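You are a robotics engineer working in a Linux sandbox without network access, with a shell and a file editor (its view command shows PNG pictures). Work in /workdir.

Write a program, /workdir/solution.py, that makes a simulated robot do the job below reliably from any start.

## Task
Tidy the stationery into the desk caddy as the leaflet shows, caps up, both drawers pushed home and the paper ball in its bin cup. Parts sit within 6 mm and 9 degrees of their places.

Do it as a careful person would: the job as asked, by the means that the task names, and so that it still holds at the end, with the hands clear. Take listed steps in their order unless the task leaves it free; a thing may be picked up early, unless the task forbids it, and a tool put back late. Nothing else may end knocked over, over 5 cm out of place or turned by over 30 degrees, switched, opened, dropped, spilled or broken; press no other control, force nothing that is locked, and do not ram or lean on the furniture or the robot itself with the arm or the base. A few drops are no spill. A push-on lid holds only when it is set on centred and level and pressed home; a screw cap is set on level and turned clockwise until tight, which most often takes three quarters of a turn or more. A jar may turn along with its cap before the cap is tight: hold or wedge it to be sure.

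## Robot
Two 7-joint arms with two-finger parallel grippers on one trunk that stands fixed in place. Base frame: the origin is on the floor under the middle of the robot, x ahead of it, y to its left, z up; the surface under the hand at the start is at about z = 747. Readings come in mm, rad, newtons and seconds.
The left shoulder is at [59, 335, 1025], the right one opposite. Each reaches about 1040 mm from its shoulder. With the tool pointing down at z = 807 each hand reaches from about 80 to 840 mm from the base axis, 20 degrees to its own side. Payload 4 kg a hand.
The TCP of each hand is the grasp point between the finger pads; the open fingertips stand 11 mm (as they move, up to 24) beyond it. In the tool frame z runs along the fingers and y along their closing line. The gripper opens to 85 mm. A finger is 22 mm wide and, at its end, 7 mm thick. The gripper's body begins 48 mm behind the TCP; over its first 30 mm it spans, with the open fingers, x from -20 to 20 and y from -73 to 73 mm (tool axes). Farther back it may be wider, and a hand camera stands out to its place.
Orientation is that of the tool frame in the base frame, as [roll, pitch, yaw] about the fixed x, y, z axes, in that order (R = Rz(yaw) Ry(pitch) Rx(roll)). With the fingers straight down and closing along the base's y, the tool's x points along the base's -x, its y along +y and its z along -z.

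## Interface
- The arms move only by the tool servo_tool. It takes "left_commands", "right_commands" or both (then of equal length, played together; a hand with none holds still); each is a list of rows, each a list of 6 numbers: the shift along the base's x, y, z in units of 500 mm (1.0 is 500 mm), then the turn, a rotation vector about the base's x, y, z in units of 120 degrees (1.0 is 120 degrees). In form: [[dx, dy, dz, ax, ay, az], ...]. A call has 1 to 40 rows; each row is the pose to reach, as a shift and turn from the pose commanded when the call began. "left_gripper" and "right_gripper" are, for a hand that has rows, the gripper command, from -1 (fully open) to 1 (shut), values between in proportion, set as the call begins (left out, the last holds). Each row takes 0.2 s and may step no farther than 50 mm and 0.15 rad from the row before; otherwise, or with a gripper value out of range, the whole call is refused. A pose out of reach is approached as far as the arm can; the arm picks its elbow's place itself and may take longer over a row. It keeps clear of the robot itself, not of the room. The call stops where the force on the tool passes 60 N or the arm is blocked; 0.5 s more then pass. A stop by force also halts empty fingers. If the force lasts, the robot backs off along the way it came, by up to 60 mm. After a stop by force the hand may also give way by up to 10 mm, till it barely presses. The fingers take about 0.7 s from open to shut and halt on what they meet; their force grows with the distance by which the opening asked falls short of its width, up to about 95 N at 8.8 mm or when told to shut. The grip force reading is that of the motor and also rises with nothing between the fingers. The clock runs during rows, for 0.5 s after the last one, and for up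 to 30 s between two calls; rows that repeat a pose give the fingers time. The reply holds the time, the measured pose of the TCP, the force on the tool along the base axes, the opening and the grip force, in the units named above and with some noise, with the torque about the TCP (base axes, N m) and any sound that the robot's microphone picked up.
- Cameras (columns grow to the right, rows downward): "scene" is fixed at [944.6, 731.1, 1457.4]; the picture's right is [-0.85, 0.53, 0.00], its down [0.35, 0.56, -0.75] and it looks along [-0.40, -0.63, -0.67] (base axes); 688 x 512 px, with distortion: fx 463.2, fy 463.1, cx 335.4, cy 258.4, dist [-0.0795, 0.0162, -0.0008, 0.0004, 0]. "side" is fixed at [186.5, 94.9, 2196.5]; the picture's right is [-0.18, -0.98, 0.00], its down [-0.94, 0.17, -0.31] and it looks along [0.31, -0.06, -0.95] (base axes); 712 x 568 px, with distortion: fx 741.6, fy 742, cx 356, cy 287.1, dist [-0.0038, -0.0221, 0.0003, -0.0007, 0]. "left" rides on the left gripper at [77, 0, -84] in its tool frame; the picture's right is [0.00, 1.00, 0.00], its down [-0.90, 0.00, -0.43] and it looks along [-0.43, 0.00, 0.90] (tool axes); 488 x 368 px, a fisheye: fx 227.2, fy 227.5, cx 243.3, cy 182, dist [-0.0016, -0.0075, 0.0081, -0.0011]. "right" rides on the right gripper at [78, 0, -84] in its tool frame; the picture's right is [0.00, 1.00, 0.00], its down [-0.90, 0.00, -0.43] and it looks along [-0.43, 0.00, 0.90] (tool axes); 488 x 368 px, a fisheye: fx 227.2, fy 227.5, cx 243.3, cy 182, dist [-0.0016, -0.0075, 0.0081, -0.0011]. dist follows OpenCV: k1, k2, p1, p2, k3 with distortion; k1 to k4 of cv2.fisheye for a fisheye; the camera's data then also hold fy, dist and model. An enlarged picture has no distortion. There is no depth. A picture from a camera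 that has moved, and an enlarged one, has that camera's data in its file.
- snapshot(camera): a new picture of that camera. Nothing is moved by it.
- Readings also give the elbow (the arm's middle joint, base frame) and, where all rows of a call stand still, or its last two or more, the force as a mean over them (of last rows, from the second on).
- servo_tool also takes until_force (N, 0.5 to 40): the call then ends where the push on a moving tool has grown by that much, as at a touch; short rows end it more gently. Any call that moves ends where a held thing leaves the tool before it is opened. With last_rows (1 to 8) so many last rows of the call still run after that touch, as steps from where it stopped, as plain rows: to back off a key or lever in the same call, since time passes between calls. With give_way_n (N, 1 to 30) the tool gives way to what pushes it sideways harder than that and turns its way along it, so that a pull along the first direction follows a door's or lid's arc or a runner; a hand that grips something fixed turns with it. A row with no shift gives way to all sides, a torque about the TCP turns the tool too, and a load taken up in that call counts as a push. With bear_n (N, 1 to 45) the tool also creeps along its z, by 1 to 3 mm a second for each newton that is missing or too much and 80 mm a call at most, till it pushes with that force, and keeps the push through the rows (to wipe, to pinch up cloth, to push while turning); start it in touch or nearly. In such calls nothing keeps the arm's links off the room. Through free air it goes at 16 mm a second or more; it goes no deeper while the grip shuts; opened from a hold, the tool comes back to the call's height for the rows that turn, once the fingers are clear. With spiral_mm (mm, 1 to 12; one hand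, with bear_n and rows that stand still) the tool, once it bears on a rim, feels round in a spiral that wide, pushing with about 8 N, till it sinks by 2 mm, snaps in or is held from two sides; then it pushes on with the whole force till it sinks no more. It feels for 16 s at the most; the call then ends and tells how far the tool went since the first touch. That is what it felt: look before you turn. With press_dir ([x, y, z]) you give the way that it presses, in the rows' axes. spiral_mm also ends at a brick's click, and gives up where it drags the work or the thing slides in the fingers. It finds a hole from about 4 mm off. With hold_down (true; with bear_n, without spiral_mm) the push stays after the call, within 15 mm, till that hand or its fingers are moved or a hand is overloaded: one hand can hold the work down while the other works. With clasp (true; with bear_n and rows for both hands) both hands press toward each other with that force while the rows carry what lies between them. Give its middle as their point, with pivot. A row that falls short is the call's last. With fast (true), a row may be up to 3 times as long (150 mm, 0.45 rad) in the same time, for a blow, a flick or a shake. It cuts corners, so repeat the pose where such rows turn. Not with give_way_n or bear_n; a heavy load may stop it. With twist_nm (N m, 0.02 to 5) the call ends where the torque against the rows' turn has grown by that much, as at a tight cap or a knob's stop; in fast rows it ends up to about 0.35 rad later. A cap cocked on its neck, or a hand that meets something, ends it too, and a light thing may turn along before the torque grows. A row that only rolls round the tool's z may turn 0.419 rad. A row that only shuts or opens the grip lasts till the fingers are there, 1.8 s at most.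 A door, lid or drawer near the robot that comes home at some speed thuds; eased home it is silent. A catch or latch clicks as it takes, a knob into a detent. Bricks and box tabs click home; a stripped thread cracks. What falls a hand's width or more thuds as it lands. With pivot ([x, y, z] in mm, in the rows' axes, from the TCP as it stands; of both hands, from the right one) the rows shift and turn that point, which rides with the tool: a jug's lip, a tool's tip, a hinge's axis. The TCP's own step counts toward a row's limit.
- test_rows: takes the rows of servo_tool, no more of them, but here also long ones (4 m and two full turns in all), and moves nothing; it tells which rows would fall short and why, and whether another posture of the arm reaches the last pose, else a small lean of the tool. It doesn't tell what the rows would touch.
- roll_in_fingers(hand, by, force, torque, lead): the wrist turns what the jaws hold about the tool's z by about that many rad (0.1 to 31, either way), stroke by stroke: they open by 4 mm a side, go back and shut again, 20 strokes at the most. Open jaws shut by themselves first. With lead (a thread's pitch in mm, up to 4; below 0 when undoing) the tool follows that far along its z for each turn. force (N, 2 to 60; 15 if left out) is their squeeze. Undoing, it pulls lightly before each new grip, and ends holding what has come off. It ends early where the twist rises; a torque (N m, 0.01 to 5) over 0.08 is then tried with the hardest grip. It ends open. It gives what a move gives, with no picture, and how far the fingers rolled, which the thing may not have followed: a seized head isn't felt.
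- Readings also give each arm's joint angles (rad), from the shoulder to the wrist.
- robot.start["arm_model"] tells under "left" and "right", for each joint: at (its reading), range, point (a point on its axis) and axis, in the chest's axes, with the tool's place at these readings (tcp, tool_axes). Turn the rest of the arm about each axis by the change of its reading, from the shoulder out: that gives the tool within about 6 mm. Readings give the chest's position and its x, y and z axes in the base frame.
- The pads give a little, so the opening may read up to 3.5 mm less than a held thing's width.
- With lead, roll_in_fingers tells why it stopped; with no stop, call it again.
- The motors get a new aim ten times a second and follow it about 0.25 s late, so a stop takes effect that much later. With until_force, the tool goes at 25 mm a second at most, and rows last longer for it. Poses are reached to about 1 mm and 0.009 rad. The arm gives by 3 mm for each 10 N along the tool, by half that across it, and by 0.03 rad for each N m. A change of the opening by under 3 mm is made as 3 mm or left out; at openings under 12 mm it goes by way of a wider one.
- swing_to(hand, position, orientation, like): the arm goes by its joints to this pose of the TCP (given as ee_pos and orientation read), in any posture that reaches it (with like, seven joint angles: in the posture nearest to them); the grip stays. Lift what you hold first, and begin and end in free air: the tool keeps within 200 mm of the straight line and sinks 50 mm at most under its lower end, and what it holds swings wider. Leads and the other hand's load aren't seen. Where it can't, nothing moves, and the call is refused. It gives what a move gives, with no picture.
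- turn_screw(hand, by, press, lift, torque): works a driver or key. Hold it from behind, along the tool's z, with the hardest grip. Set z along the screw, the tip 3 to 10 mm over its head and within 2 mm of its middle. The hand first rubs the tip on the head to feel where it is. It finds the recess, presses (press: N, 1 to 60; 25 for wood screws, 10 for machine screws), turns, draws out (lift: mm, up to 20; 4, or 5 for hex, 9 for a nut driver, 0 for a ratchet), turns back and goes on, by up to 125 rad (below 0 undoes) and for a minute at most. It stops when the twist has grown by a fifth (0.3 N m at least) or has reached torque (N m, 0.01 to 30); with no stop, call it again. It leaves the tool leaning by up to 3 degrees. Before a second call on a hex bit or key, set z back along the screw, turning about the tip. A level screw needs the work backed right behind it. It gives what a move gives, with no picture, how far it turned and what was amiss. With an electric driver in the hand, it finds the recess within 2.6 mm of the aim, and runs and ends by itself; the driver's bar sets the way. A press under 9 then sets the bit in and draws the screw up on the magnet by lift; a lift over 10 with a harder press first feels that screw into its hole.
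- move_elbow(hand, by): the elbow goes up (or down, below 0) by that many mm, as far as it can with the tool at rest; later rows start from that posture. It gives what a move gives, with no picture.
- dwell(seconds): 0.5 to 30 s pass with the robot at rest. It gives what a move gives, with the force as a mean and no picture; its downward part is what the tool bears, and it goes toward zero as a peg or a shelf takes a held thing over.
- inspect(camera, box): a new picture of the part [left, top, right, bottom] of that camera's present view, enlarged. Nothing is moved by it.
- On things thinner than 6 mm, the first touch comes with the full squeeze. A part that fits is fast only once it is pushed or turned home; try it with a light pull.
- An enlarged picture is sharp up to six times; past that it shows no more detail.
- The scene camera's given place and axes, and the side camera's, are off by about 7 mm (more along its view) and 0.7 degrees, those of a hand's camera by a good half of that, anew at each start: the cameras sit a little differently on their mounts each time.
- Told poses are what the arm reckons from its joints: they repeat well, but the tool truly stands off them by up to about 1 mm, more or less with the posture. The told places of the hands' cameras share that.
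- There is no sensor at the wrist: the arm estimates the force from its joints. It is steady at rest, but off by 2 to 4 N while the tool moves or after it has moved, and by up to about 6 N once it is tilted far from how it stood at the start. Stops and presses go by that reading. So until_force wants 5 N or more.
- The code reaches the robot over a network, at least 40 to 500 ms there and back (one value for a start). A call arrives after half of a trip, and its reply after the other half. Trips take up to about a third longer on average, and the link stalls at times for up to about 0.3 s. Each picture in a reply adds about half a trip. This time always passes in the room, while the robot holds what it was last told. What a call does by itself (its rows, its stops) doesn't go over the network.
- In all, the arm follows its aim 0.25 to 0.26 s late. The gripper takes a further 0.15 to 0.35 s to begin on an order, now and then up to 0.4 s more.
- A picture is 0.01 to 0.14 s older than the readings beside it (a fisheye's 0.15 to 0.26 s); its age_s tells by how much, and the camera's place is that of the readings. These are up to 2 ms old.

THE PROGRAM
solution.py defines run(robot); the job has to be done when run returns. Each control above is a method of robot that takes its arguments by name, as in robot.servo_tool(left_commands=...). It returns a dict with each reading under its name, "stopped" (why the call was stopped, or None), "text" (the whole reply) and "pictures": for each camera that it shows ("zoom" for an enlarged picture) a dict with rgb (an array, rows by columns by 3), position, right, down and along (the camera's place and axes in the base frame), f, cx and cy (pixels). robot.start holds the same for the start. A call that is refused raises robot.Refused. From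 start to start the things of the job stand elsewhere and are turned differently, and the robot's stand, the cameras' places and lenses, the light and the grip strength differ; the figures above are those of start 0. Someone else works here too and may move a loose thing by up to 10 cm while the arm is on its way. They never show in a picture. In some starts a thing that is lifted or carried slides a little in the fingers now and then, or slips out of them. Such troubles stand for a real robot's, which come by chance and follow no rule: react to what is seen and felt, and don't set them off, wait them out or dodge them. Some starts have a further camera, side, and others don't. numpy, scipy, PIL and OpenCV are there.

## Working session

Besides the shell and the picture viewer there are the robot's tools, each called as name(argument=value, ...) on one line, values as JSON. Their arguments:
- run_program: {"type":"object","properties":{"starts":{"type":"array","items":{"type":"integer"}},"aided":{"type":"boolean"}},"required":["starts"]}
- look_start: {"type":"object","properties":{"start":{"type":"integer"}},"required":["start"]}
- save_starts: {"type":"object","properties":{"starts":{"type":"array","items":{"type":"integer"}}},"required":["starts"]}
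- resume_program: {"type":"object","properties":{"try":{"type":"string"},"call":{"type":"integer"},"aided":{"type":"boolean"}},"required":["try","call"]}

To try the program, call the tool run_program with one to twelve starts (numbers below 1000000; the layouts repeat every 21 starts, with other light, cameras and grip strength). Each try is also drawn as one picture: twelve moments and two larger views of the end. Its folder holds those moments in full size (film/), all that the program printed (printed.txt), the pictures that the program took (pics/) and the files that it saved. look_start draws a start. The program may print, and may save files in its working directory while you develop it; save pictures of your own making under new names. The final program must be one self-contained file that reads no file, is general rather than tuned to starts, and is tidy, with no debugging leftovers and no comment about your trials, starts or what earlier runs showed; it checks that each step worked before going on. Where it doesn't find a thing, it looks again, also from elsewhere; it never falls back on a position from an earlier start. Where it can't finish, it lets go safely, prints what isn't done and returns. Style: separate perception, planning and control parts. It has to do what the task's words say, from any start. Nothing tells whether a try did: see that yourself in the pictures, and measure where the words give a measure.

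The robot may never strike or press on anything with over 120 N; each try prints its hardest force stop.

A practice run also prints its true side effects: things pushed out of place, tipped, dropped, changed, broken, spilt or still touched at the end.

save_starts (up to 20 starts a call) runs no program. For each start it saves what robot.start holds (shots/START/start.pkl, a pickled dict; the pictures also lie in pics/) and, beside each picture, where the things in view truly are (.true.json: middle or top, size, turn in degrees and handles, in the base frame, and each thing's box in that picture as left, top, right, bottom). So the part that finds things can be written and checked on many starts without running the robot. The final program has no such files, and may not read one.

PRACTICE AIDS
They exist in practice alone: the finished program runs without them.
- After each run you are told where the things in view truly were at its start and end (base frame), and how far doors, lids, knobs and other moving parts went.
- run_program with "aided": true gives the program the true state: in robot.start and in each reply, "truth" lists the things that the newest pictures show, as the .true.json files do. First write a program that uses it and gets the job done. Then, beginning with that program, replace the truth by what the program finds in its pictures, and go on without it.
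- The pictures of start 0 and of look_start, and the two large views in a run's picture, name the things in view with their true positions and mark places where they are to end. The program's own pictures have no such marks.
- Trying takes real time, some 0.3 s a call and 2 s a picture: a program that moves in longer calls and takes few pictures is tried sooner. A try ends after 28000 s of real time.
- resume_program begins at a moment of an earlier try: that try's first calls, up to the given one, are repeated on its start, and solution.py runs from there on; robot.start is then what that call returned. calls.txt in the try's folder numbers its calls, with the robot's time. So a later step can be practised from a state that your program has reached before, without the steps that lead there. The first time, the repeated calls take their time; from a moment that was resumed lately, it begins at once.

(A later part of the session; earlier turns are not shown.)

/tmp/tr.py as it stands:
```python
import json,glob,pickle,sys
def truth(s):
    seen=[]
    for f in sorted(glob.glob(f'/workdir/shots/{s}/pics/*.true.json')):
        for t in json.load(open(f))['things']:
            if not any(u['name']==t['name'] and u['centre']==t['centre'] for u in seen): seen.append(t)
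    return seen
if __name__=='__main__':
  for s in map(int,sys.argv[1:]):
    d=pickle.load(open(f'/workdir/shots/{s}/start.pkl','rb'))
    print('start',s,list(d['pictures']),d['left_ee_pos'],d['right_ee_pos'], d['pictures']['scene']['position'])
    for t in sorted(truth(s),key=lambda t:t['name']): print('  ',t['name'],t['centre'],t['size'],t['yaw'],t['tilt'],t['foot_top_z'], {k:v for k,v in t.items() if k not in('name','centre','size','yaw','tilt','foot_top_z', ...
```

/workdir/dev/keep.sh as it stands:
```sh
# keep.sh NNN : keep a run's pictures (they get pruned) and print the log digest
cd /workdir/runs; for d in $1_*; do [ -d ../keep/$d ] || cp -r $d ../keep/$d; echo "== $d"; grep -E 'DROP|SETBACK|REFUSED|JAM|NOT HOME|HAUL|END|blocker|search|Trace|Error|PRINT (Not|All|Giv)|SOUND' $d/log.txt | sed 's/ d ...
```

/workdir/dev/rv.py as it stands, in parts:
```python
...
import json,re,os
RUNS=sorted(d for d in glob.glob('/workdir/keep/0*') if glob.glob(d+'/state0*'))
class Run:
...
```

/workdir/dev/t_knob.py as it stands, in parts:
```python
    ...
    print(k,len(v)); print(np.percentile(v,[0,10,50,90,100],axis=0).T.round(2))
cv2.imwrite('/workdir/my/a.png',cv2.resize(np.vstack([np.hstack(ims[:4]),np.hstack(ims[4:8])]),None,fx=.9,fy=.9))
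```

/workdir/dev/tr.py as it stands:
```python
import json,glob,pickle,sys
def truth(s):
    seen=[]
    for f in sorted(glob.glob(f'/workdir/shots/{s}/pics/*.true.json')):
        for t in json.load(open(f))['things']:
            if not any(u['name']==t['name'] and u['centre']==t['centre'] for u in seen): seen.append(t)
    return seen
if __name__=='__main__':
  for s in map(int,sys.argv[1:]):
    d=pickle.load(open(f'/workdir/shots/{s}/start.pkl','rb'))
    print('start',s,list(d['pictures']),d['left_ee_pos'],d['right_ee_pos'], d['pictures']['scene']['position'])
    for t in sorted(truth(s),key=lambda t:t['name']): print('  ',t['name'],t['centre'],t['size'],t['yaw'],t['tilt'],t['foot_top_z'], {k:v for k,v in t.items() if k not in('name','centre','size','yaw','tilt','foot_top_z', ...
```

```bash
cd /workdir; sed -i 's/|blocker|search|/|blocker|/' dev/keep.sh; sh dev/keep.sh 037 14
```

```text
== 037_start115
 965   1679 PRINT All parts are in the caddy.
 965   1679 END 396 MB rt 1541 cpu 155
== 037_start117
1023   1902 PRINT All parts are in the caddy.
1023   1902 END 398 MB rt 1761 cpu 175
== 037_start118
 154    364 SETBACK grey drawer the grey drawer slipped out of the fingers | err [ 0.91  0.82 20.29]
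1063   1908 PRINT All parts are in the caddy.
1063   1908 END 399 MB rt 1731 cpu 166
== 037_start119
 143    281 blocker black drawer | err [ 0.03  0.63 -0.31]
 694   1160 REFUSED it found no way there; nothing moved left [635.6841712310368, -112.4934948356904, 957.2406765448718] [ 0.18  0.75 -0.52  1.57 -0.7
1038   1672 PRINT All parts are in the caddy.
1038   1672 END 404 MB rt 1619 cpu 181
== 037_start121
 133    250 HAUL caddy [-140.  -80.    0.    0.    0.    0.] | err [-0.64 -0.51  0.17]
 133    250 blocker black drawer | err [0.24 0.67 1.19]
 166    306 blocker correction fluid | err [-0.2   0.34  0.24]
 224    402 HAULED caddy [ 0.65 -2.56 -0.79  0.16  0.53 -0.89] | err [-0.73  0.43  0.73]
1129   1702 PRINT All parts are in the caddy.
1129   1702 END 398 MB rt 1580 cpu 179
== 037_start125
 134    304 HAUL caddy [-124.82 -133.86    0.     -0.      0.     19.9 ] | err [ 0.33 -0.41 -0.4 ]
 134    304 blocker paste stick | err [-0.64  0.69  0.36]
 194    433 HAULED caddy [-6.16  8.28 -0.91 -0.06  0.6   3.19] | err [-0.34  0.8   0.13]
 506    988 REFUSED it found no way there; nothing moved left [792.7352135232613, -8.242157544500515, 993.0225615034321] [ 0.02  0.85 -0.48  1.37 -1.4
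1090   1988 PRINT All parts are in the caddy.
1090   1988 END 398 MB rt 1794 cpu 169
```

```bash
cd /workdir; cat src/44_plan.py
```

```text
@dataclass
class Stop:
    """A pose at which a part is taken up or let go, with the offsets by which it leaves there."""
    pose: np.ndarray
    cost: float = 0.0
    out: float = None     # in the caddy: how far short of its seat
    lane: np.ndarray = None


@dataclass
class Reach:
    """One hand at one stop."""
    stop: Stop
    side: str
    tool: np.ndarray
    width: float


@dataclass
class Hold:
    """A part in a hand, with its pose in the tool's frame."""
    side: str
    part: Thing
    inside: np.ndarray
    width: float


class Planner:
    """Finds how to get a part to a goal, by way of the desk where one grip can't do it."""

    REGRIP = 2.5

    def __init__(self, arms, desk):
        self.arms, self.desk = arms, desk
        self._grips = {}

    def grips(self, part):
        if part not in self._grips:
            self._grips[part] = all_grips(part)
        return self._grips[part]

    def seats(self, part):
        """The stops in the caddy. A drawer may be let go part way in, the ball above the cup's floor."""
        return [Stop(self.desk.seat(part, out), 0.01 * out, out) for out in part.kind.outs]

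    def spots(self, part, shunned, count=12):
        """Free places on the desk that both hands reach well, spread apart and away from the shunned solids."""
        desk = self.desk
        hull = cv2.convexHull(desk.ground.astype(np.float32))
        points = grid(np.arange(360, 760, 20), np.arange(-540, 541, 20), [desk.level + 15])
        points = points[[cv2.pointPolygonTest(hull, tuple(point[:2]), True) > -30 for point in points]]
        room, apart = (solids.clearance(as_balls(points, part.radius), most)
                       for solids, most in ((desk.obstacles(part), 90), (shunned, 120)))
        costs = 0.008 * (90 - room) + 0.02 * (120 - apart) + 0.001 * np.linalg.norm(points[:, :2] - (500, 0), axis=1)
        chosen = []
        for i in np.argsort(costs):
            spread = all(np.linalg.norm(points[i] - points[j]) > 75 for j in chosen)
            if min(room[i], apart[i]) > 4 and len(chosen) < count and spread:
                chosen.append(i)
        return points[chosen] - 15 * EZ, costs[chosen]

    def rests(self, part, shunned=Solids()):
        """The stops at which a part may be set down on the desk."""
        kind, stops = part.kind, []
        spots, costs = self.spots(part, shunned)
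        level = kind.slides and part.pose[2, 2] > 0.9
        for rank, up in enumerate(kind.ups[:1 if level else kind.steady]):
            count = 12 // min(kind.turns, 12) if abs(up[2]) else 12
            for pose in part.resting(up, np.arange(count) * np.pi / 6):
                stops += [Stop(shifted(pose, spot), cost + 0.3 * (rank > 0)) for spot, cost in zip(spots, costs)]
        return stops

    def lane(self, part, stop, ignored=()):
        """The offsets along which a part leaves a stop for free air; None if something stands in that way."""
        desk, corners = self.desk, [np.zeros(3)]
        if stop.out is not None:
            corners.append(desk.way(part) * (part.kind.depth * part.scale - stop.out + 14))
        around, skin = desk.obstacles(part, *ignored), part.skin(stop.pose)
        for rise in range(0 if corners[-1][2] else 45, 150, 15):
            top = corners[-1] + rise * EZ
            if around.clearance(skin + np.r_[top, 0]).min() > 10:
                break
        lane = np.array(corners + [top])
        if stop.out is not None:
            swept = skin + as_balls(along(lane, 12))[:, None]
            seated = [other for other in desk.parts if other.seated]
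            if desk.solids(part, desk.caddy, *seated, *ignored).clearance(swept).min() < 5:
                return None
        return lane

    def rate(self, arm, tools, widths, lane, solids, opening=2 * GAP, floors=0.8):
        """Postures at the lane's end and their costs, for a hand that works at each of the tool poses."""
        joints, costs = np.zeros((len(tools), 2 * len(arm.SWIVELS), 7)), np.full((len(tools), 2 * len(arm.SWIVELS)), np.inf)
        back = -tools[:, None, :3, 2] * np.linspace(0, BACK_OFF, 4)[:, None] * (opening > 0)
        offsets = np.broadcast_to(along(lane, 18), (len(tools),) + along(lane, 18).shape)
        room, alive = np.full(len(tools), 8.0), np.arange(len(tools))
        for extra, shifts in ((opening, back[:, :1]), (opening, back[:, 1:]), (0, offsets)):
            balls = carried(tools[alive], hand_balls(widths[alive] + extra))[:, None] + as_balls(shifts[alive])[:, :, None]
            floor = np.min(balls[..., 2] - balls[..., 3], (1, 2), initial=np.inf) - self.desk.level
            room[alive] = np.minimum(room[alive], solids.clearance(balls, 8).min((1, 2), initial=8))
            alive = alive[(room[alive] > 0.8) & (floor > np.broadcast_to(floors, len(tools))[alive])]
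        if len(alive):
            poses = [shifted(tools[alive], shift) for shift in (back[alive, -1], *lane)]
            found, strains = (np.array(column) for column in zip(*map(arm.postures, poses)))
            strain = strains.max(0) + 0.3 * np.ptp(found, axis=0).max(-1) ** 2
            strain[np.ptp(found, axis=0).max(-1) > 1.1] = np.inf
            strain[solids.clearance(arm.link_balls(found[1])[1], 15).min(-1) < 12] = np.inf
            joints[alive], costs[alive] = found[-1], strain + 1.5 * (1 - room[alive, None] / 8) ** 2
        return joints, costs

    def guess(self, part, grips, stops):
        """A lower bound on the cost of each twin of each grip of each hand at each stop."""
        held = part.kind.twins[:, None] @ grips.tools
        low = carried(held, hand_balls(grips.widths)[:, LOWEST] + grips.floors[:, None, None] * (0, 0, 0, 1))
        bounds = np.full((len(stops), len(self.arms)) + held.shape[:2], np.inf, np.float32)
        for bound, stop in zip(bounds, stops):
            down = held[..., :3, 2] @ -stop.pose[2, :3]
            fit_ = down > -0.1
            fit_[fit_] = np.min(low[fit_] @ np.r_[stop.pose[2, :3], -1], -1) + stop.pose[2, 3] > self.desk.level
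            tools = stop.pose @ held[fit_]
            for row, arm in zip(bound, self.arms.values()):
                span = np.linalg.norm(arm.wrist(tools) - arm.shoulder, axis=-1)
                row[fit_] = np.where(span < arm.reach, 0.8 * (1 - down[fit_]) + (span / arm.reach) ** 12, np.inf)
            yield bound

    def push(self, drawer, stroke, ignored=()):
        """The cost, the side and the pose of the tool with shut fingers that best push a drawer home over a stroke."""
        desk = self.desk
        tools, way = desk.seat(drawer) @ pushes(drawer), desk.way(drawer)
        heights = tools[:, 2, 3] + fingertip(0) * tools[:, 2, 2] - desk.level
        lane = np.array([np.zeros(3), stroke * way, stroke * way + 50 * EZ])
        costs = [self.rate(arm, tools, np.zeros(len(tools)), lane, desk.obstacles(drawer, *ignored), 0)[1].min(-1)
                 + 1.5 * np.abs(0.3 + tools[:, :3, 2] @ way) + 0.03 * heights for arm in self.arms.values()]
        hand, best = np.unravel_index(np.argmin(costs), np.shape(costs))
        return np.min(costs), list(self.arms)[hand], tools[best]

    def effort(self, part, ignored=()):
        """What it would cost to get a part into its seat if the ignored parts weren't there."""
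        reaches, cost = self.plan(part, self.seats(part), ignored=ignored)
        if reaches and part.kind.slides:
            cost += self.push(part, reaches[-1].stop.out + 12, ignored)[0]
        return cost

    def blockers(self, part):
        """The fewest loose parts that have to go before a part can get to its seat; None if that doesn't help."""
        if np.isfinite(self.effort(part)):
            return []
        mouth = self.desk.seat(part, 100)[:3, 3]
        going = sorted((other for other in self.desk.loose() if other is not part),
                       key=lambda other: -min(np.linalg.norm(other.middle - site) for site in (mouth, part.middle)))
        cost = self.effort(part, going)
        if not np.isfinite(cost):
            return None
        for other in list(going):
            fewer = [each for each in going if each is not other]
            if self.effort(part, fewer) <= cost + self.REGRIP + 1:
                going = fewer
        return going[::-1]

    def awkwardness(self, poses):
        """By how many mm the work at the caddy would be too far off, or too near the leaflet, at each of the poses."""
        desk = self.desk
        points = apply(poses, np.r_[grid((-75, 75), (-45, 45), [50]), grid((-30, 30), [FRONT - 90], [20])])
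        shoulders = np.array([arm.shoulder for arm in self.arms.values()])
        spans = np.linalg.norm(points[:, :, None, :2] - shoulders[:, :2], axis=-1)
        room = (desk.leaflet + desk.unseen).clearance(as_balls(points), 130)
        return np.max([spans.min(-1) - 800, spans.max(-1) - 960, 125 - room], (0, 2))

    def haul(self):
        """The poses through which to drag the caddy to a handier place, by the least way and past the fewest parts."""
        desk, caddy = self.desk, self.desk.caddy
        cup = apply(caddy.pose, [np.r_[CUP, 0] * caddy.scale])[0]
        moves = grid(np.arange(-240, 81, 20), np.arange(-200, 201, 20), [0], np.radians(np.arange(-90, 91, 10)))
        moves = moves[:, None] * np.linspace(0, 1, 7)[:, None]
        paths = frame(turn(EZ, moves[..., 3]), cup + moves[..., :3]) @ shifted(caddy.pose, -cup)
        costs = np.linalg.norm(apply(paths[:, -1], [caddy.shape.centre])[:, 0] - caddy.middle, axis=1) / 50
        costs += 2 * np.abs(moves[:, -1, 3]) + self.awkwardness(paths[:, -1]).clip(0) / 8
        best = np.argsort(costs)[:120]
        costs = costs[best] + [1.5 * len(self.swept(path)[0]) for path in paths[best]]
        return paths[best[costs.argmin()]]

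    def swept(self, path):
        """The loose parts that lie in the room that the caddy needs along a path, and that room."""
        solids = sum((self.desk.caddy.shape.solids.placed(pose, self.desk.caddy.scale) for pose in path[1:]),
                     self.desk.footprint(path[-1]))
        return [part for part in self.desk.loose() if solids.clearance(part.skin(part.pose), 9).min() < 8], solids

    def handle(self, path):
        """The side, and the tool's pose in the caddy's frame, that best drag the caddy along a path."""
        desk, grips = self.desk, cup_grips(self.desk.caddy)
        riding, widths = [part for part in desk.parts if part.seated], np.full(len(grips), CUP_WALL)
        lane, costs = np.array([np.zeros(3), 10 * EZ]), []
        for arm in self.arms.values():
            rated = [self.rate(arm, path[0] @ grips, widths, lane, desk.obstacles(desk.caddy))]
            rated += [self.rate(arm, pose @ grips, widths, lane, desk.obstacles(desk.caddy, *riding)) for pose in path[3::3]]
            joints, strains = (np.array(column) for column in zip(*rated))
            costs.append(np.min(strains.max(0) + 0.3 * np.ptp(joints, axis=0).max(-1) ** 2, -1) + grips[:, 2, 2])
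        if not np.isfinite(np.min(costs)):
            raise Setback("no hand can drag the caddy")
        hand, best = np.unravel_index(np.argmin(costs), np.shape(costs))
        return list(self.arms)[hand], grips[best]

    def plan(self, part, goals, hold=None, ignored=()):
        """The reaches, in turn taking up and letting go, that bring the part to one of the goals, and their cost."""
        if not goals:
            return None, np.inf
        grips, solids = self.grips(part), self.desk.obstacles(part, *ignored)
        if hold:
            grips = grips + Grips(inverse(hold.inside)[None], [hold.width], [0.0], [-2.0])
        search = Regrips(self, part, grips, solids, ignored)
        start = None if hold else search.add([Stop(part.pose)])[0]
        first = np.full((len(self.arms), len(grips.costs)), np.inf if hold else 0.0)
        if hold:
            first[list(self.arms).index(hold.side), -1] = 0
        ends = search.add(goals)
        reaches, cost = search.best(start, first.ravel(), [], ends)
        if cost > self.REGRIP + 3:
            between = search.add(self.rests(part))
            reaches, cost = search.best(start, first.ravel(), between, ends)
        return reaches, cost


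def along(corners, step):
    """Points at most a step apart on the lines through the corners."""
    pieces = [np.linspace(a, b, int(np.linalg.norm(b - a) / step) + 2)[1:] for a, b in zip(corners, corners[1:])]
    return np.concatenate([corners[:1], *pieces])


class Regrips:
    """A cheapest-way search over stops and holds (a hand with a grip) that checks only what it comes to use."""

    def __init__(self, planner, part, grips, solids, ignored):
        self.planner, self.part, self.grips, self.solids, self.ignored = planner, part, grips, solids, ignored
        self.stops = []
        self.costs = np.zeros((0, len(planner.arms) * len(grips.costs)), np.float32)
        self.twins = np.zeros(self.costs.shape, np.int8)     # the best twin, or -1 while unchecked
        self.hold_costs = np.tile(grips.costs, len(planner.arms)).astype(np.float32)
        self.bounds = []

    def add(self, stops):
        costs = [bound.min(1).ravel() for bound in self.planner.guess(self.part, self.grips, stops)]
        self.costs = np.r_[self.costs, np.reshape(costs, (-1, self.costs.shape[1]))]
        self.twins = np.r_[self.twins, np.full((len(stops), self.costs.shape[1]), -1, np.int8)]
        self.stops += stops
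        return list(range(len(self.stops) - len(stops), len(self.stops)))

    def check(self, index, holds):
        """Replaces the guessed costs of some holds at a stop by the true ones."""
        stop, count = self.stops[index], len(self.grips.costs)
        if stop.lane is None:
            stop.lane = self.planner.lane(self.part, stop, self.ignored)
        if stop.lane is None:
            self.costs[index], self.twins[index] = np.inf, 0
            return
        bounds = next(self.planner.guess(self.part, self.grips, [stop]))
        for hand, arm in enumerate(self.planner.arms.values()):
            grips = holds[holds // count == hand] % count
            costs = bounds[hand][:, grips]
            twin, column = np.nonzero(np.isfinite(costs))
            tools = stop.pose @ self.part.kind.twins[twin] @ self.grips.tools[grips[column]]
            costs[twin, column] += self.planner.rate(arm, tools, self.grips.widths[grips[column]], stop.lane,
                                                     self.solids, floors=self.grips.floors[grips[column]])[1].min(-1)
            self.costs[index, hand * count + grips] = costs.min(0)
            self.twins[index, hand * count + grips] = costs.argmin(0)

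    def cheapest(self, start, first, between, ends):
        """The cheapest chain as things are known: its links (stop, hold, cost of each hold there) and its cost."""
        fixed = np.array([stop.cost for stop in self.stops], np.float32)[:, None]
        so_far = [(first if start is None else self.costs[start]) + self.hold_costs]
        arrivals, middle = [], self.costs[between]
        for _ in range(3 if between else 0):
            arrivals.append((so_far[-1] + middle).min(1, keepdims=True) + fixed[between] + self.planner.REGRIP)
            so_far.append((arrivals[-1] + middle).min(0) + self.hold_costs)
        totals = np.array(so_far)[:, None] + (self.costs[ends] + fixed[ends])
        layer, end, hold = np.unravel_index(totals.argmin(), totals.shape)
        links = [(ends[end], hold, totals[layer, end])]
        for layer in range(layer, 0, -1):
            row = np.argmin(arrivals[layer - 1][:, 0] + middle[:, hold])
            links.append((between[row], hold, links[-1][2] - so_far[layer] + middle[row] + self.hold_costs))
            hold = np.argmin(so_far[layer - 1] + middle[row])
            links.append((between[row], hold, so_far[layer - 1] + middle[row]))
        if start is not None:
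            links.append((start, hold, links[-1][2]))
        return links[::-1], totals.min()

    def best(self, start, first, between, ends):
        for _ in range(400):
            with np.errstate(invalid="ignore"):
                links, cost = self.cheapest(start, first, between, ends)
            unchecked = [link for link in links if self.twins[link[:2]] < 0]
            if not np.isfinite(cost):
                break
            if not unchecked:
                return [self.reach(index, hold) for index, hold, _ in links], float(cost)
            outer = [link for link in unchecked if link[0] not in between]
            for index, hold, merits in outer or unchecked:
                open_ = np.flatnonzero((self.twins[index] < 0) & np.isfinite(merits))
                batch = (300 if outer else 60) // int(np.sqrt(self.part.kind.turns))
                self.check(index, np.union1d(open_[np.argsort(merits[open_])[:batch]], [hold]))
        return None, np.inf

    def reach(self, index, hold):
        hand, grip = divmod(hold, len(self.grips.costs))
        stop = self.stops[index]
        tool = stop.pose @ self.part.kind.twins[self.twins[index, hold]] @ self.grips.tools[grip]
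        return Reach(stop, list(self.planner.arms)[hand], tool, self.grips.widths[grip])
```

```bash
cd /workdir; cat > dev/ends2.py <<'E'
"""montage of one review picture (no overlay) of each run: ends2.py glob"""
import glob,sys,cv2,numpy as np
ims=[]
for d in sorted(glob.glob('/workdir/keep/'+sys.argv[1])):
    f=sorted(glob.glob(d+'/v*_review.jpg'))
    if not f: continue
    im=cv2.imread(f[-1]); k=int(sys.argv[2]) if len(sys.argv)>2 else 1
    im=cv2.resize(im[30:458,k*488+30:k*488+458],(330,330),interpolation=cv2.INTER_AREA); cv2.putText(im,d.split('start')[1],(2,14),0,0.5,(0,0,255),2); ims.append(im)
while len(ims)%4: ims.append(ims[0]*0)
cv2.imwrite('/workdir/my/a.png',np.vstack([np.hstack(ims[i:i+4]) for i in range(0,len(ims),4)]))
E
python3 dev/ends2.py '03[67]_*'; for n in "orange marker" "green marker" "paste stick" "correction fluid" punch stapler "grey drawer" "black drawer"; do echo -n "$n: "; grep -h "examine $n False" keep/03[5-7]_*/log.txt | sed -E 's/.*\[\(([-0-9.]+)\), \(([-0-9.]+)\).*/\1 \2/;t;d' | awk '{printf "%.2f ", $1-$2}'; echo; done
```

```text
orange marker: 0.33 0.36 0.39 0.30 0.35 0.35 0.35 0.39 0.35 0.35 0.07 0.35 0.32 0.24 0.20 0.30 0.33 0.33 0.36 
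green marker: 0.21 0.30 0.25 0.21 0.31 0.24 0.30 0.28 0.01 0.20 0.30 0.23 0.12 0.23 0.25 0.30 0.33 0.34 
paste stick: 
correction fluid: 
punch: 0.25 0.26 0.34 0.32 0.22 0.26 0.39 0.18 0.24 0.24 0.40 0.24 0.28 0.38 0.38 0.22 0.30 0.25 
stapler: 0.18 0.20 0.18 0.17 0.15 0.19 0.21 0.13 0.09 0.16 0.14 0.11 0.13 0.12 0.18 0.15 0.14 0.13 0.13 
grey drawer: 0.30 0.30 0.25 0.32 0.33 0.28 0.28 0.24 0.31 0.25 0.24 0.21 0.22 0.28 0.31 0.28 0.31 0.29 0.30 
black drawer: 0.40 0.37 0.36 0.34 0.26 0.25 0.35 0.38 0.31 0.27 0.30 0.30 0.35 0.28 0.29 0.35 0.36 
```

View /workdir/my/a.png

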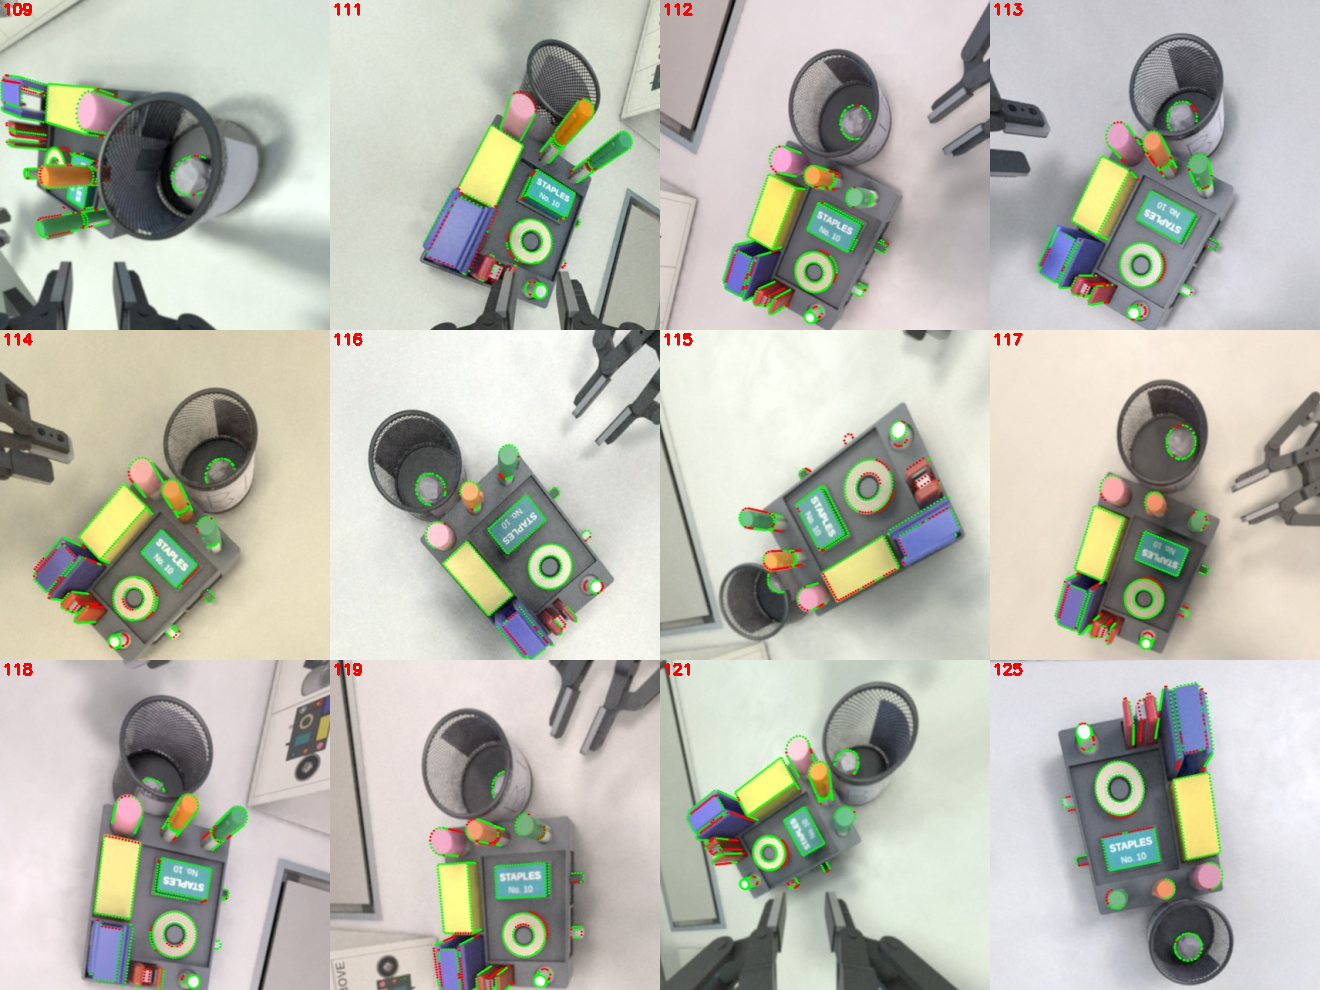

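```bash
cd /workdir && grep "examine .* marker False" keep/03[5-7]_*/log.txt | sed -E 's/ \| err.*//; s/[()]//g' | awk -F'[][,]' '{if ($2-$3<0.21) print}' | cut -c1-150; grep -h "examine green marker False" keep/036_start11[123]/log.txt | cut -c1-120; sed -n 60,168p src/22_kit.py
```

```text
keep/035_start105/log.txt: 101    224 examine green marker False [0.71, 0.5, 0.45, 0.44, 0.34, 0.26] 90
keep/036_start113/log.txt:  88    199 examine green marker False [0.41, 0.4, 0.31, 0.28, 0.22, 0.16] 90 
keep/036_start113/log.txt:  92    207 examine green marker False [0.69, 0.49, 0.49, 0.41, 0.33, 0.31] 90 
keep/036_start114/log.txt: 982   1514 examine orange marker False [0.06, -0.01, -0.01, -0.01, -0.01, -0.02] 22 
keep/037_start115/log.txt:  91    219 examine green marker False [0.61, 0.49, 0.46, 0.35, 0.29, 0.22] 90
keep/037_start117/log.txt: 100    232 examine orange marker False [0.66, 0.46, 0.41, 0.34, 0.29, 0.23] 90
  94    189 examine green marker False [(0.77), (0.47), (0.43), (0.37), (0.29), (0.24)] 90 
  90    184 examine green marker False [(0.71), (0.43), (0.43), (0.28), (0.24), (0.19)] 90 
  88    199 examine green marker False [(0.41), (0.4), (0.31), (0.28), (0.22), (0.16)] 90 
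  92    207 examine green marker False [(0.69), (0.49), (0.49), (0.41), (0.33), (0.31)] 90 


def drawer_shape(colour):
    """The knob points to -y."""
    shape, low, high = Shape(), (-27.15, -35.7), (27.15, 53.7)
    shape.box((*low, 0), (*high, 33.9), fillet=0.3)
    shape.solids, shape.centre = block((*low, 0), (*high, 2)), np.array([0, 9.0, 17])
    for near, far in walls(low, high, 2.3):
        shape.solid((*near, 0), (*far, 33.9))
    shape.rim((-24.9, -33.35, 33.9), (24.9, 51.3, 33.9), EZ)
    shape.box((-4.65, -53.1, 8.2), (4.65, -35.7, 28.4), colour, 1.1)
    shape.telltale = block((-9, -60, 0), (9, -38, 34))
    for x, face in ((27.15, EX), (-27.15, -EX)):
        shape.field((x, -34, 3), (x, 52, 31), face, colour)
    for y, face in ((-35.7, -EY), (53.7, EY)):
        shape.field((-25, y, 3), (25, y, 31), face, colour)
    for z, face in ((0, -EZ), (2, EZ)):
        shape.field((-24, -32, z), (24, 50, z), face, colour)
    return shape


def punch_shape():
    """The sole is at z = 0, the lever's rod toward +y."""
    shape = Shape()
    shape.box((-49.4, -27.8, 0), (49.4, 27.8, 5), "blue", 1.5)
    shape.solid((-47, -22, 4), (47, 24, 9))
    shape.box((-50, -22.2, 9), (-45.9, 25.9, 30), None, 1.3)
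    shape.box((45.9, -22.2, 9), (50, 25.9, 30), None, 1.3)
    shape.box((-49.3, -27.1, 28.5), (49.3, 21.2, 35), None, 2.0)
    shape.edges = shape.edges[(np.abs(shape.edges[:, 0]) > 31) | (shape.edges[:, 1] < 15) | (shape.edges[:, 2] < 20)]
    shape.field((-47, -25, 35), (47, -6, 35), EZ, "blue")
    shape.line((-31.3, -4.4, 34.6), (31.3, -4.4, 34.6), EZ, EY)
    for side in (-1, 1):
        shape.field((side * 50, -20, 11), (side * 50, 23, 28), side * EX, "blue")
        shape.line((side * 31.3, -4.4, 34.6), (side * 31.3, 19, 34.6), EZ, -side * EX)
        shape.line((-side * 30, 19, 28), (side * 30, 19, 28), 0 * EX, 0 * EX, 1.7)
    shape.solids.halves[-1, 1], shape.solids.poses[-1, 1, 3] = 11.35, -15.75
    shape.solid((-49.3, -4.4, 28.5), (-31.3, 21.2, 35))
    shape.solid((31.3, -4.4, 28.5), (49.3, 21.2, 35))
    shape.solid((-32, 18.3, 27.3), (32, 19.7, 28.7))
    shape.bulk = block(*shape.solids.bounds())
    return shape


def stapler_shape():
    """The sole is at z = 0, the hinge toward +x."""
    shape = Shape()
    shape.box((-46.7, -10.35, 0), (46.7, 10.35, 5.8), "red", 1.8)
    shape.box((-46.8, -10.35, 18.3), (46.8, 10.35, 28.4), "red", 3.0)
    shape.box((23.3, -10.3, 4.5), (46.9, 10.3, 21), None, 1.1)
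    shape.box((-43, -7.4, 13), (24, 7.4, 21), None, 0.3)
    for side in (-1, 1):
        for x in (26, 39):
            shape.field((x, side * 10.3, 7), (x + 5, side * 10.3, 17), side * EY, "red hinge")
        shape.field((-42, side * 7.4, 13.5), (20, side * 7.4, 16), side * EY, "steel")
    shape.bulk = block(*shape.solids.bounds())
    return shape


def block_shape(half_x, half_y, height, colour):
    shape = Shape()
    shape.box((-half_x, -half_y, 0), (half_x, half_y, height), colour, 0.2)
    return shape


def tape_shape():
    shape = Shape()
    shape.cylinder(23.95, 0, 15.3, "beige", 0.3)
    for face, z in ((-1, 0), (1, 15.3)):
        shape.ring((0, 0, z), 12.16, face, -1)
        shape.disc((0, 0, z), 19, face, "beige")
    return shape


def paste_shape():
    """Its label, which only the collar tells apart from the cap, lies nearer to the foot."""
    shape = Shape()
    shape.cylinder(12.35, 0, 94, None, 1.3)
    shape.sleeve((0, 0), 12.35, 0, 14, "pink")
    shape.sleeve((0, 0), 12.35, 63, 72, "pink collar")
    shape.sleeve((0, 0), 12.35, 72, 94, "pink")
    shape.disc((0, 0, 94), 7, 1, "pink")
    shape.disc((0, 0, 0), 7, -1, "pink")
    return shape


def fluid_shape():
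    shape = Shape(2.0)
    shape.cylinder(11.5, 0, 41, None, 1.5)
    shape.cylinder(6.9, 46, 71.2, "pale", 0.7)
    shape.post((0, 0), 8, 41, 46)
    shape.sleeve((0, 0), 11.5, 37, 41, "pale")
    shape.disc((0, 0, 71.2), 4, 1, "pale")
    return shape


def marker_shape(colour):
    """The cap is the upper part."""
    shape = Shape()
    shape.cylinder(7.95, 0, 82, None, 1.5, ends=(-1,))
    shape.cylinder(8.4, 83, 126.7, None, 2.5, ends=(1,))
    shape.sleeve((0, 0), 7.95, 2, 36, colour)
    shape.sleeve((0, 0), 8.4, 88, 124, colour)
    shape.sleeve((0, 0), 7.95, 81.8, 83.1, "band")
    for z in (80.5, 84.4):
        shape.ring((0, 0, z), 7.95, 0, 1)
    return shape
```

```bash
cd /workdir && grep -h "DONE" keep/03[57]_*/log.txt | sed -E 's/.*DONE (.*) \[.*\| err.*tilt/\1/' | sort | uniq -c | tr '\n' ';'; echo; grep -h " drawer .* drawer \[" keep/03[5-7]_*/log.txt | sed -E 's/.*drawer \[ *([-0-9.]+).*/\1/' | sort -n | tr '\n' ' '; cat dev/x_drop.py; cat dev/t_plan.py | head -30
```

```text
     11 black drawer 0;     11 correction fluid 0;     11 green marker 0;     11 grey drawer 0;     11 memo block 0;     11 orange marker 0;      1 paper ball 141;      3 paper ball 20;      4 paper ball 43;      1 paper ball 54;      2 paper ball 87;     11 paste stick 0;     11 punch 90;     11 staple box 0;     11 stapler 90;     11 tape 0;
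-0.5 -0.2 -0.2 -0.1 -0.1 -0.1 -0.1 -0.1 -0.1 -0. 0. 0. 0. 0. 0.1 0.1 0.1 0.1 0.1 0.2 0.2 0.2 0.2 0.2 0.2 0.2 0.2 0.2 0.2 0.2 0.3 0.3 0.3 0.3 0.3 0.3 0.3 0.3 0.3 0.3 0.3 0.4 0.4 0.4 0.4 0.4 0.4 0.4 0.4 0.5 0.5 0.5 0.5 0.6 0.7 0.7 0.8 0.8 0.8 0.8 0.9 0.9 0.9 0.9 1.2 1.3 1.3 1.5 1.7 
# practice only: let parts fall over the caddy to try the recovery
_R = dict(rng=None, dropped=set(), chosen={})
Tidier.TRIES, Tidier.ROUNDS, Tidier.PATIENCE = 5, 1, 3400.0
_old_move = Mover._move
def _drop_move(self, move, side, *a):
    stopped = _old_move(self, move, side, *a)
    if _R['rng'] is None: _R['rng'] = np.random.default_rng(int(_D['start']['pictures']['left']['rgb'].sum()))
    rng = _R['rng']
    if self.holds(side):
        part = self.hold.part
        want = _R['chosen'].setdefault(part, rng.random() < (0.15 if part.kind.slides else 0.55))
        local = apply(inverse(self.desk.caddy.pose), [part.middle])[0]
        over = -110 < local[0] < 180 and -130 < local[1] < 90
        if want and over and part not in _R['dropped'] and rng.random() < 0.6:
            _R['dropped'].add(part)
            log('DROP', part.kind.name, local.round(), 'bottom', round(part.solids().bounds()[0][2] - self.desk.level))
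            self.hands.grip(side, self.hold.width + 12)
            self.check_hold()
    return stopped
Mover._move = _drop_move
exec(open('/workdir/dev/sv.py').read())
from tr import truth
def world(n):
    T=truth(n); st=pickle.load(open(f'/workdir/shots/{n}/start.pkl','rb')); th,Z,s=true_things(T)
    d=Desk(); d.level=Z
    for t in [d.caddy]+d.parts:
        u=th.get(t.kind.name)
        if u is not None: t.pose,t.scale,t.known=u.pose,s,True
    f=f'/workdir/runs/011_start{n+42}/views.pkl'
    L=[t for t in (survey_truth(pickle.load(open(f,'rb'))) if os.path.exists(f) else T) if 'leaflet' in t['name']]
    if L:
        L=L[0]; R=turn(EZ,np.radians(L['yaw'])); w=L['size'][0]/2+30
        d.leaflet=block((-w,-10,-180),(w,340,4)).placed(frame(R@turn(EX,np.radians(60)),np.r_[L['centre'][:2],Z]-R[:,1]*L['size'][1]/2))
    d.fence([d.caddy]+d.parts)
    return d,{h:Arm(h,st) for h in('left','right')}
def desc(r): return f"{r.side[0]}{np.degrees(np.arccos(-r.tool[2,2])):.0f}"
def aside(P,b,shun):
    R,c=P.plan(b,P.rests(b,shun))
    if R: b.pose=R[-1].stop.pose
    return f' [{b.kind.name[:5]} {c:.1f}]'
if __name__=='__main__':
  for n in map(int,sys.argv[1:]):
    d,arms=world(n); P=Planner(arms,d); line=f'{n} awk {P.awkwardness(d.caddy.pose[None])[0]:.0f}:'; t0=time.time()
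    for p in d.parts:
        if not p.known: line+=f' {p.kind.name[:5]}?'; continue
        B=P.blockers(p)
        if B is None:
            path=P.haul(); B,sol=P.swept(path); m=d.caddy.middle
            for b in B: line+=aside(P,b,sol)
            side,g=P.handle(path); d.caddy.pose=path[-1]; d.follow_caddy(); d.fence([d.caddy]+d.parts)
```

```bash
cd /workdir && ls && wc -l src/*.py && cat dev/build.py
```

```text
__pycache__
dev
keep
my
pics
runs
shots
solution.py
src
src_ctx5
src_ctx7
start0
    19 src/00_head.py
   151 src/10_geometry.py
   135 src/20_shape.py
   439 src/22_kit.py
   336 src/30_fit.py
   205 src/32_search.py
   146 src/40_arm.py
    86 src/42_grips.py
   306 src/44_plan.py
   110 src/46_route.py
   287 src/60_hands.py
   295 src/70_scout.py
   306 src/80_job.py
  2821 total
"""build.py final | build.py [key=python-value ...]"""
import sys,glob,re
src='\n\n'.join(open(p).read() for p in sorted(glob.glob('/workdir/src/*.py')))
if sys.argv[1:]==['final']:
    src=''.join(l.replace('#FINAL ','') for l in src.splitlines(True) if '#DEV' not in l)
else:
    cfg={k:v for k,v in (a.split('=',1) for a in sys.argv[1:])}
    extra=open(cfg.pop('extra')).read() if 'extra' in cfg else ''
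    if 'only' in cfg: cfg['only']=cfg['only'].split(',')
    src+='\n\nCONFIG = '+repr(cfg)+'\n'+open('/workdir/dev/hooks.py').read()+extra
compile(src,'solution.py','exec'); open('/workdir/solution.py','w').write(src); print(len(src.splitlines()),'lines')
```

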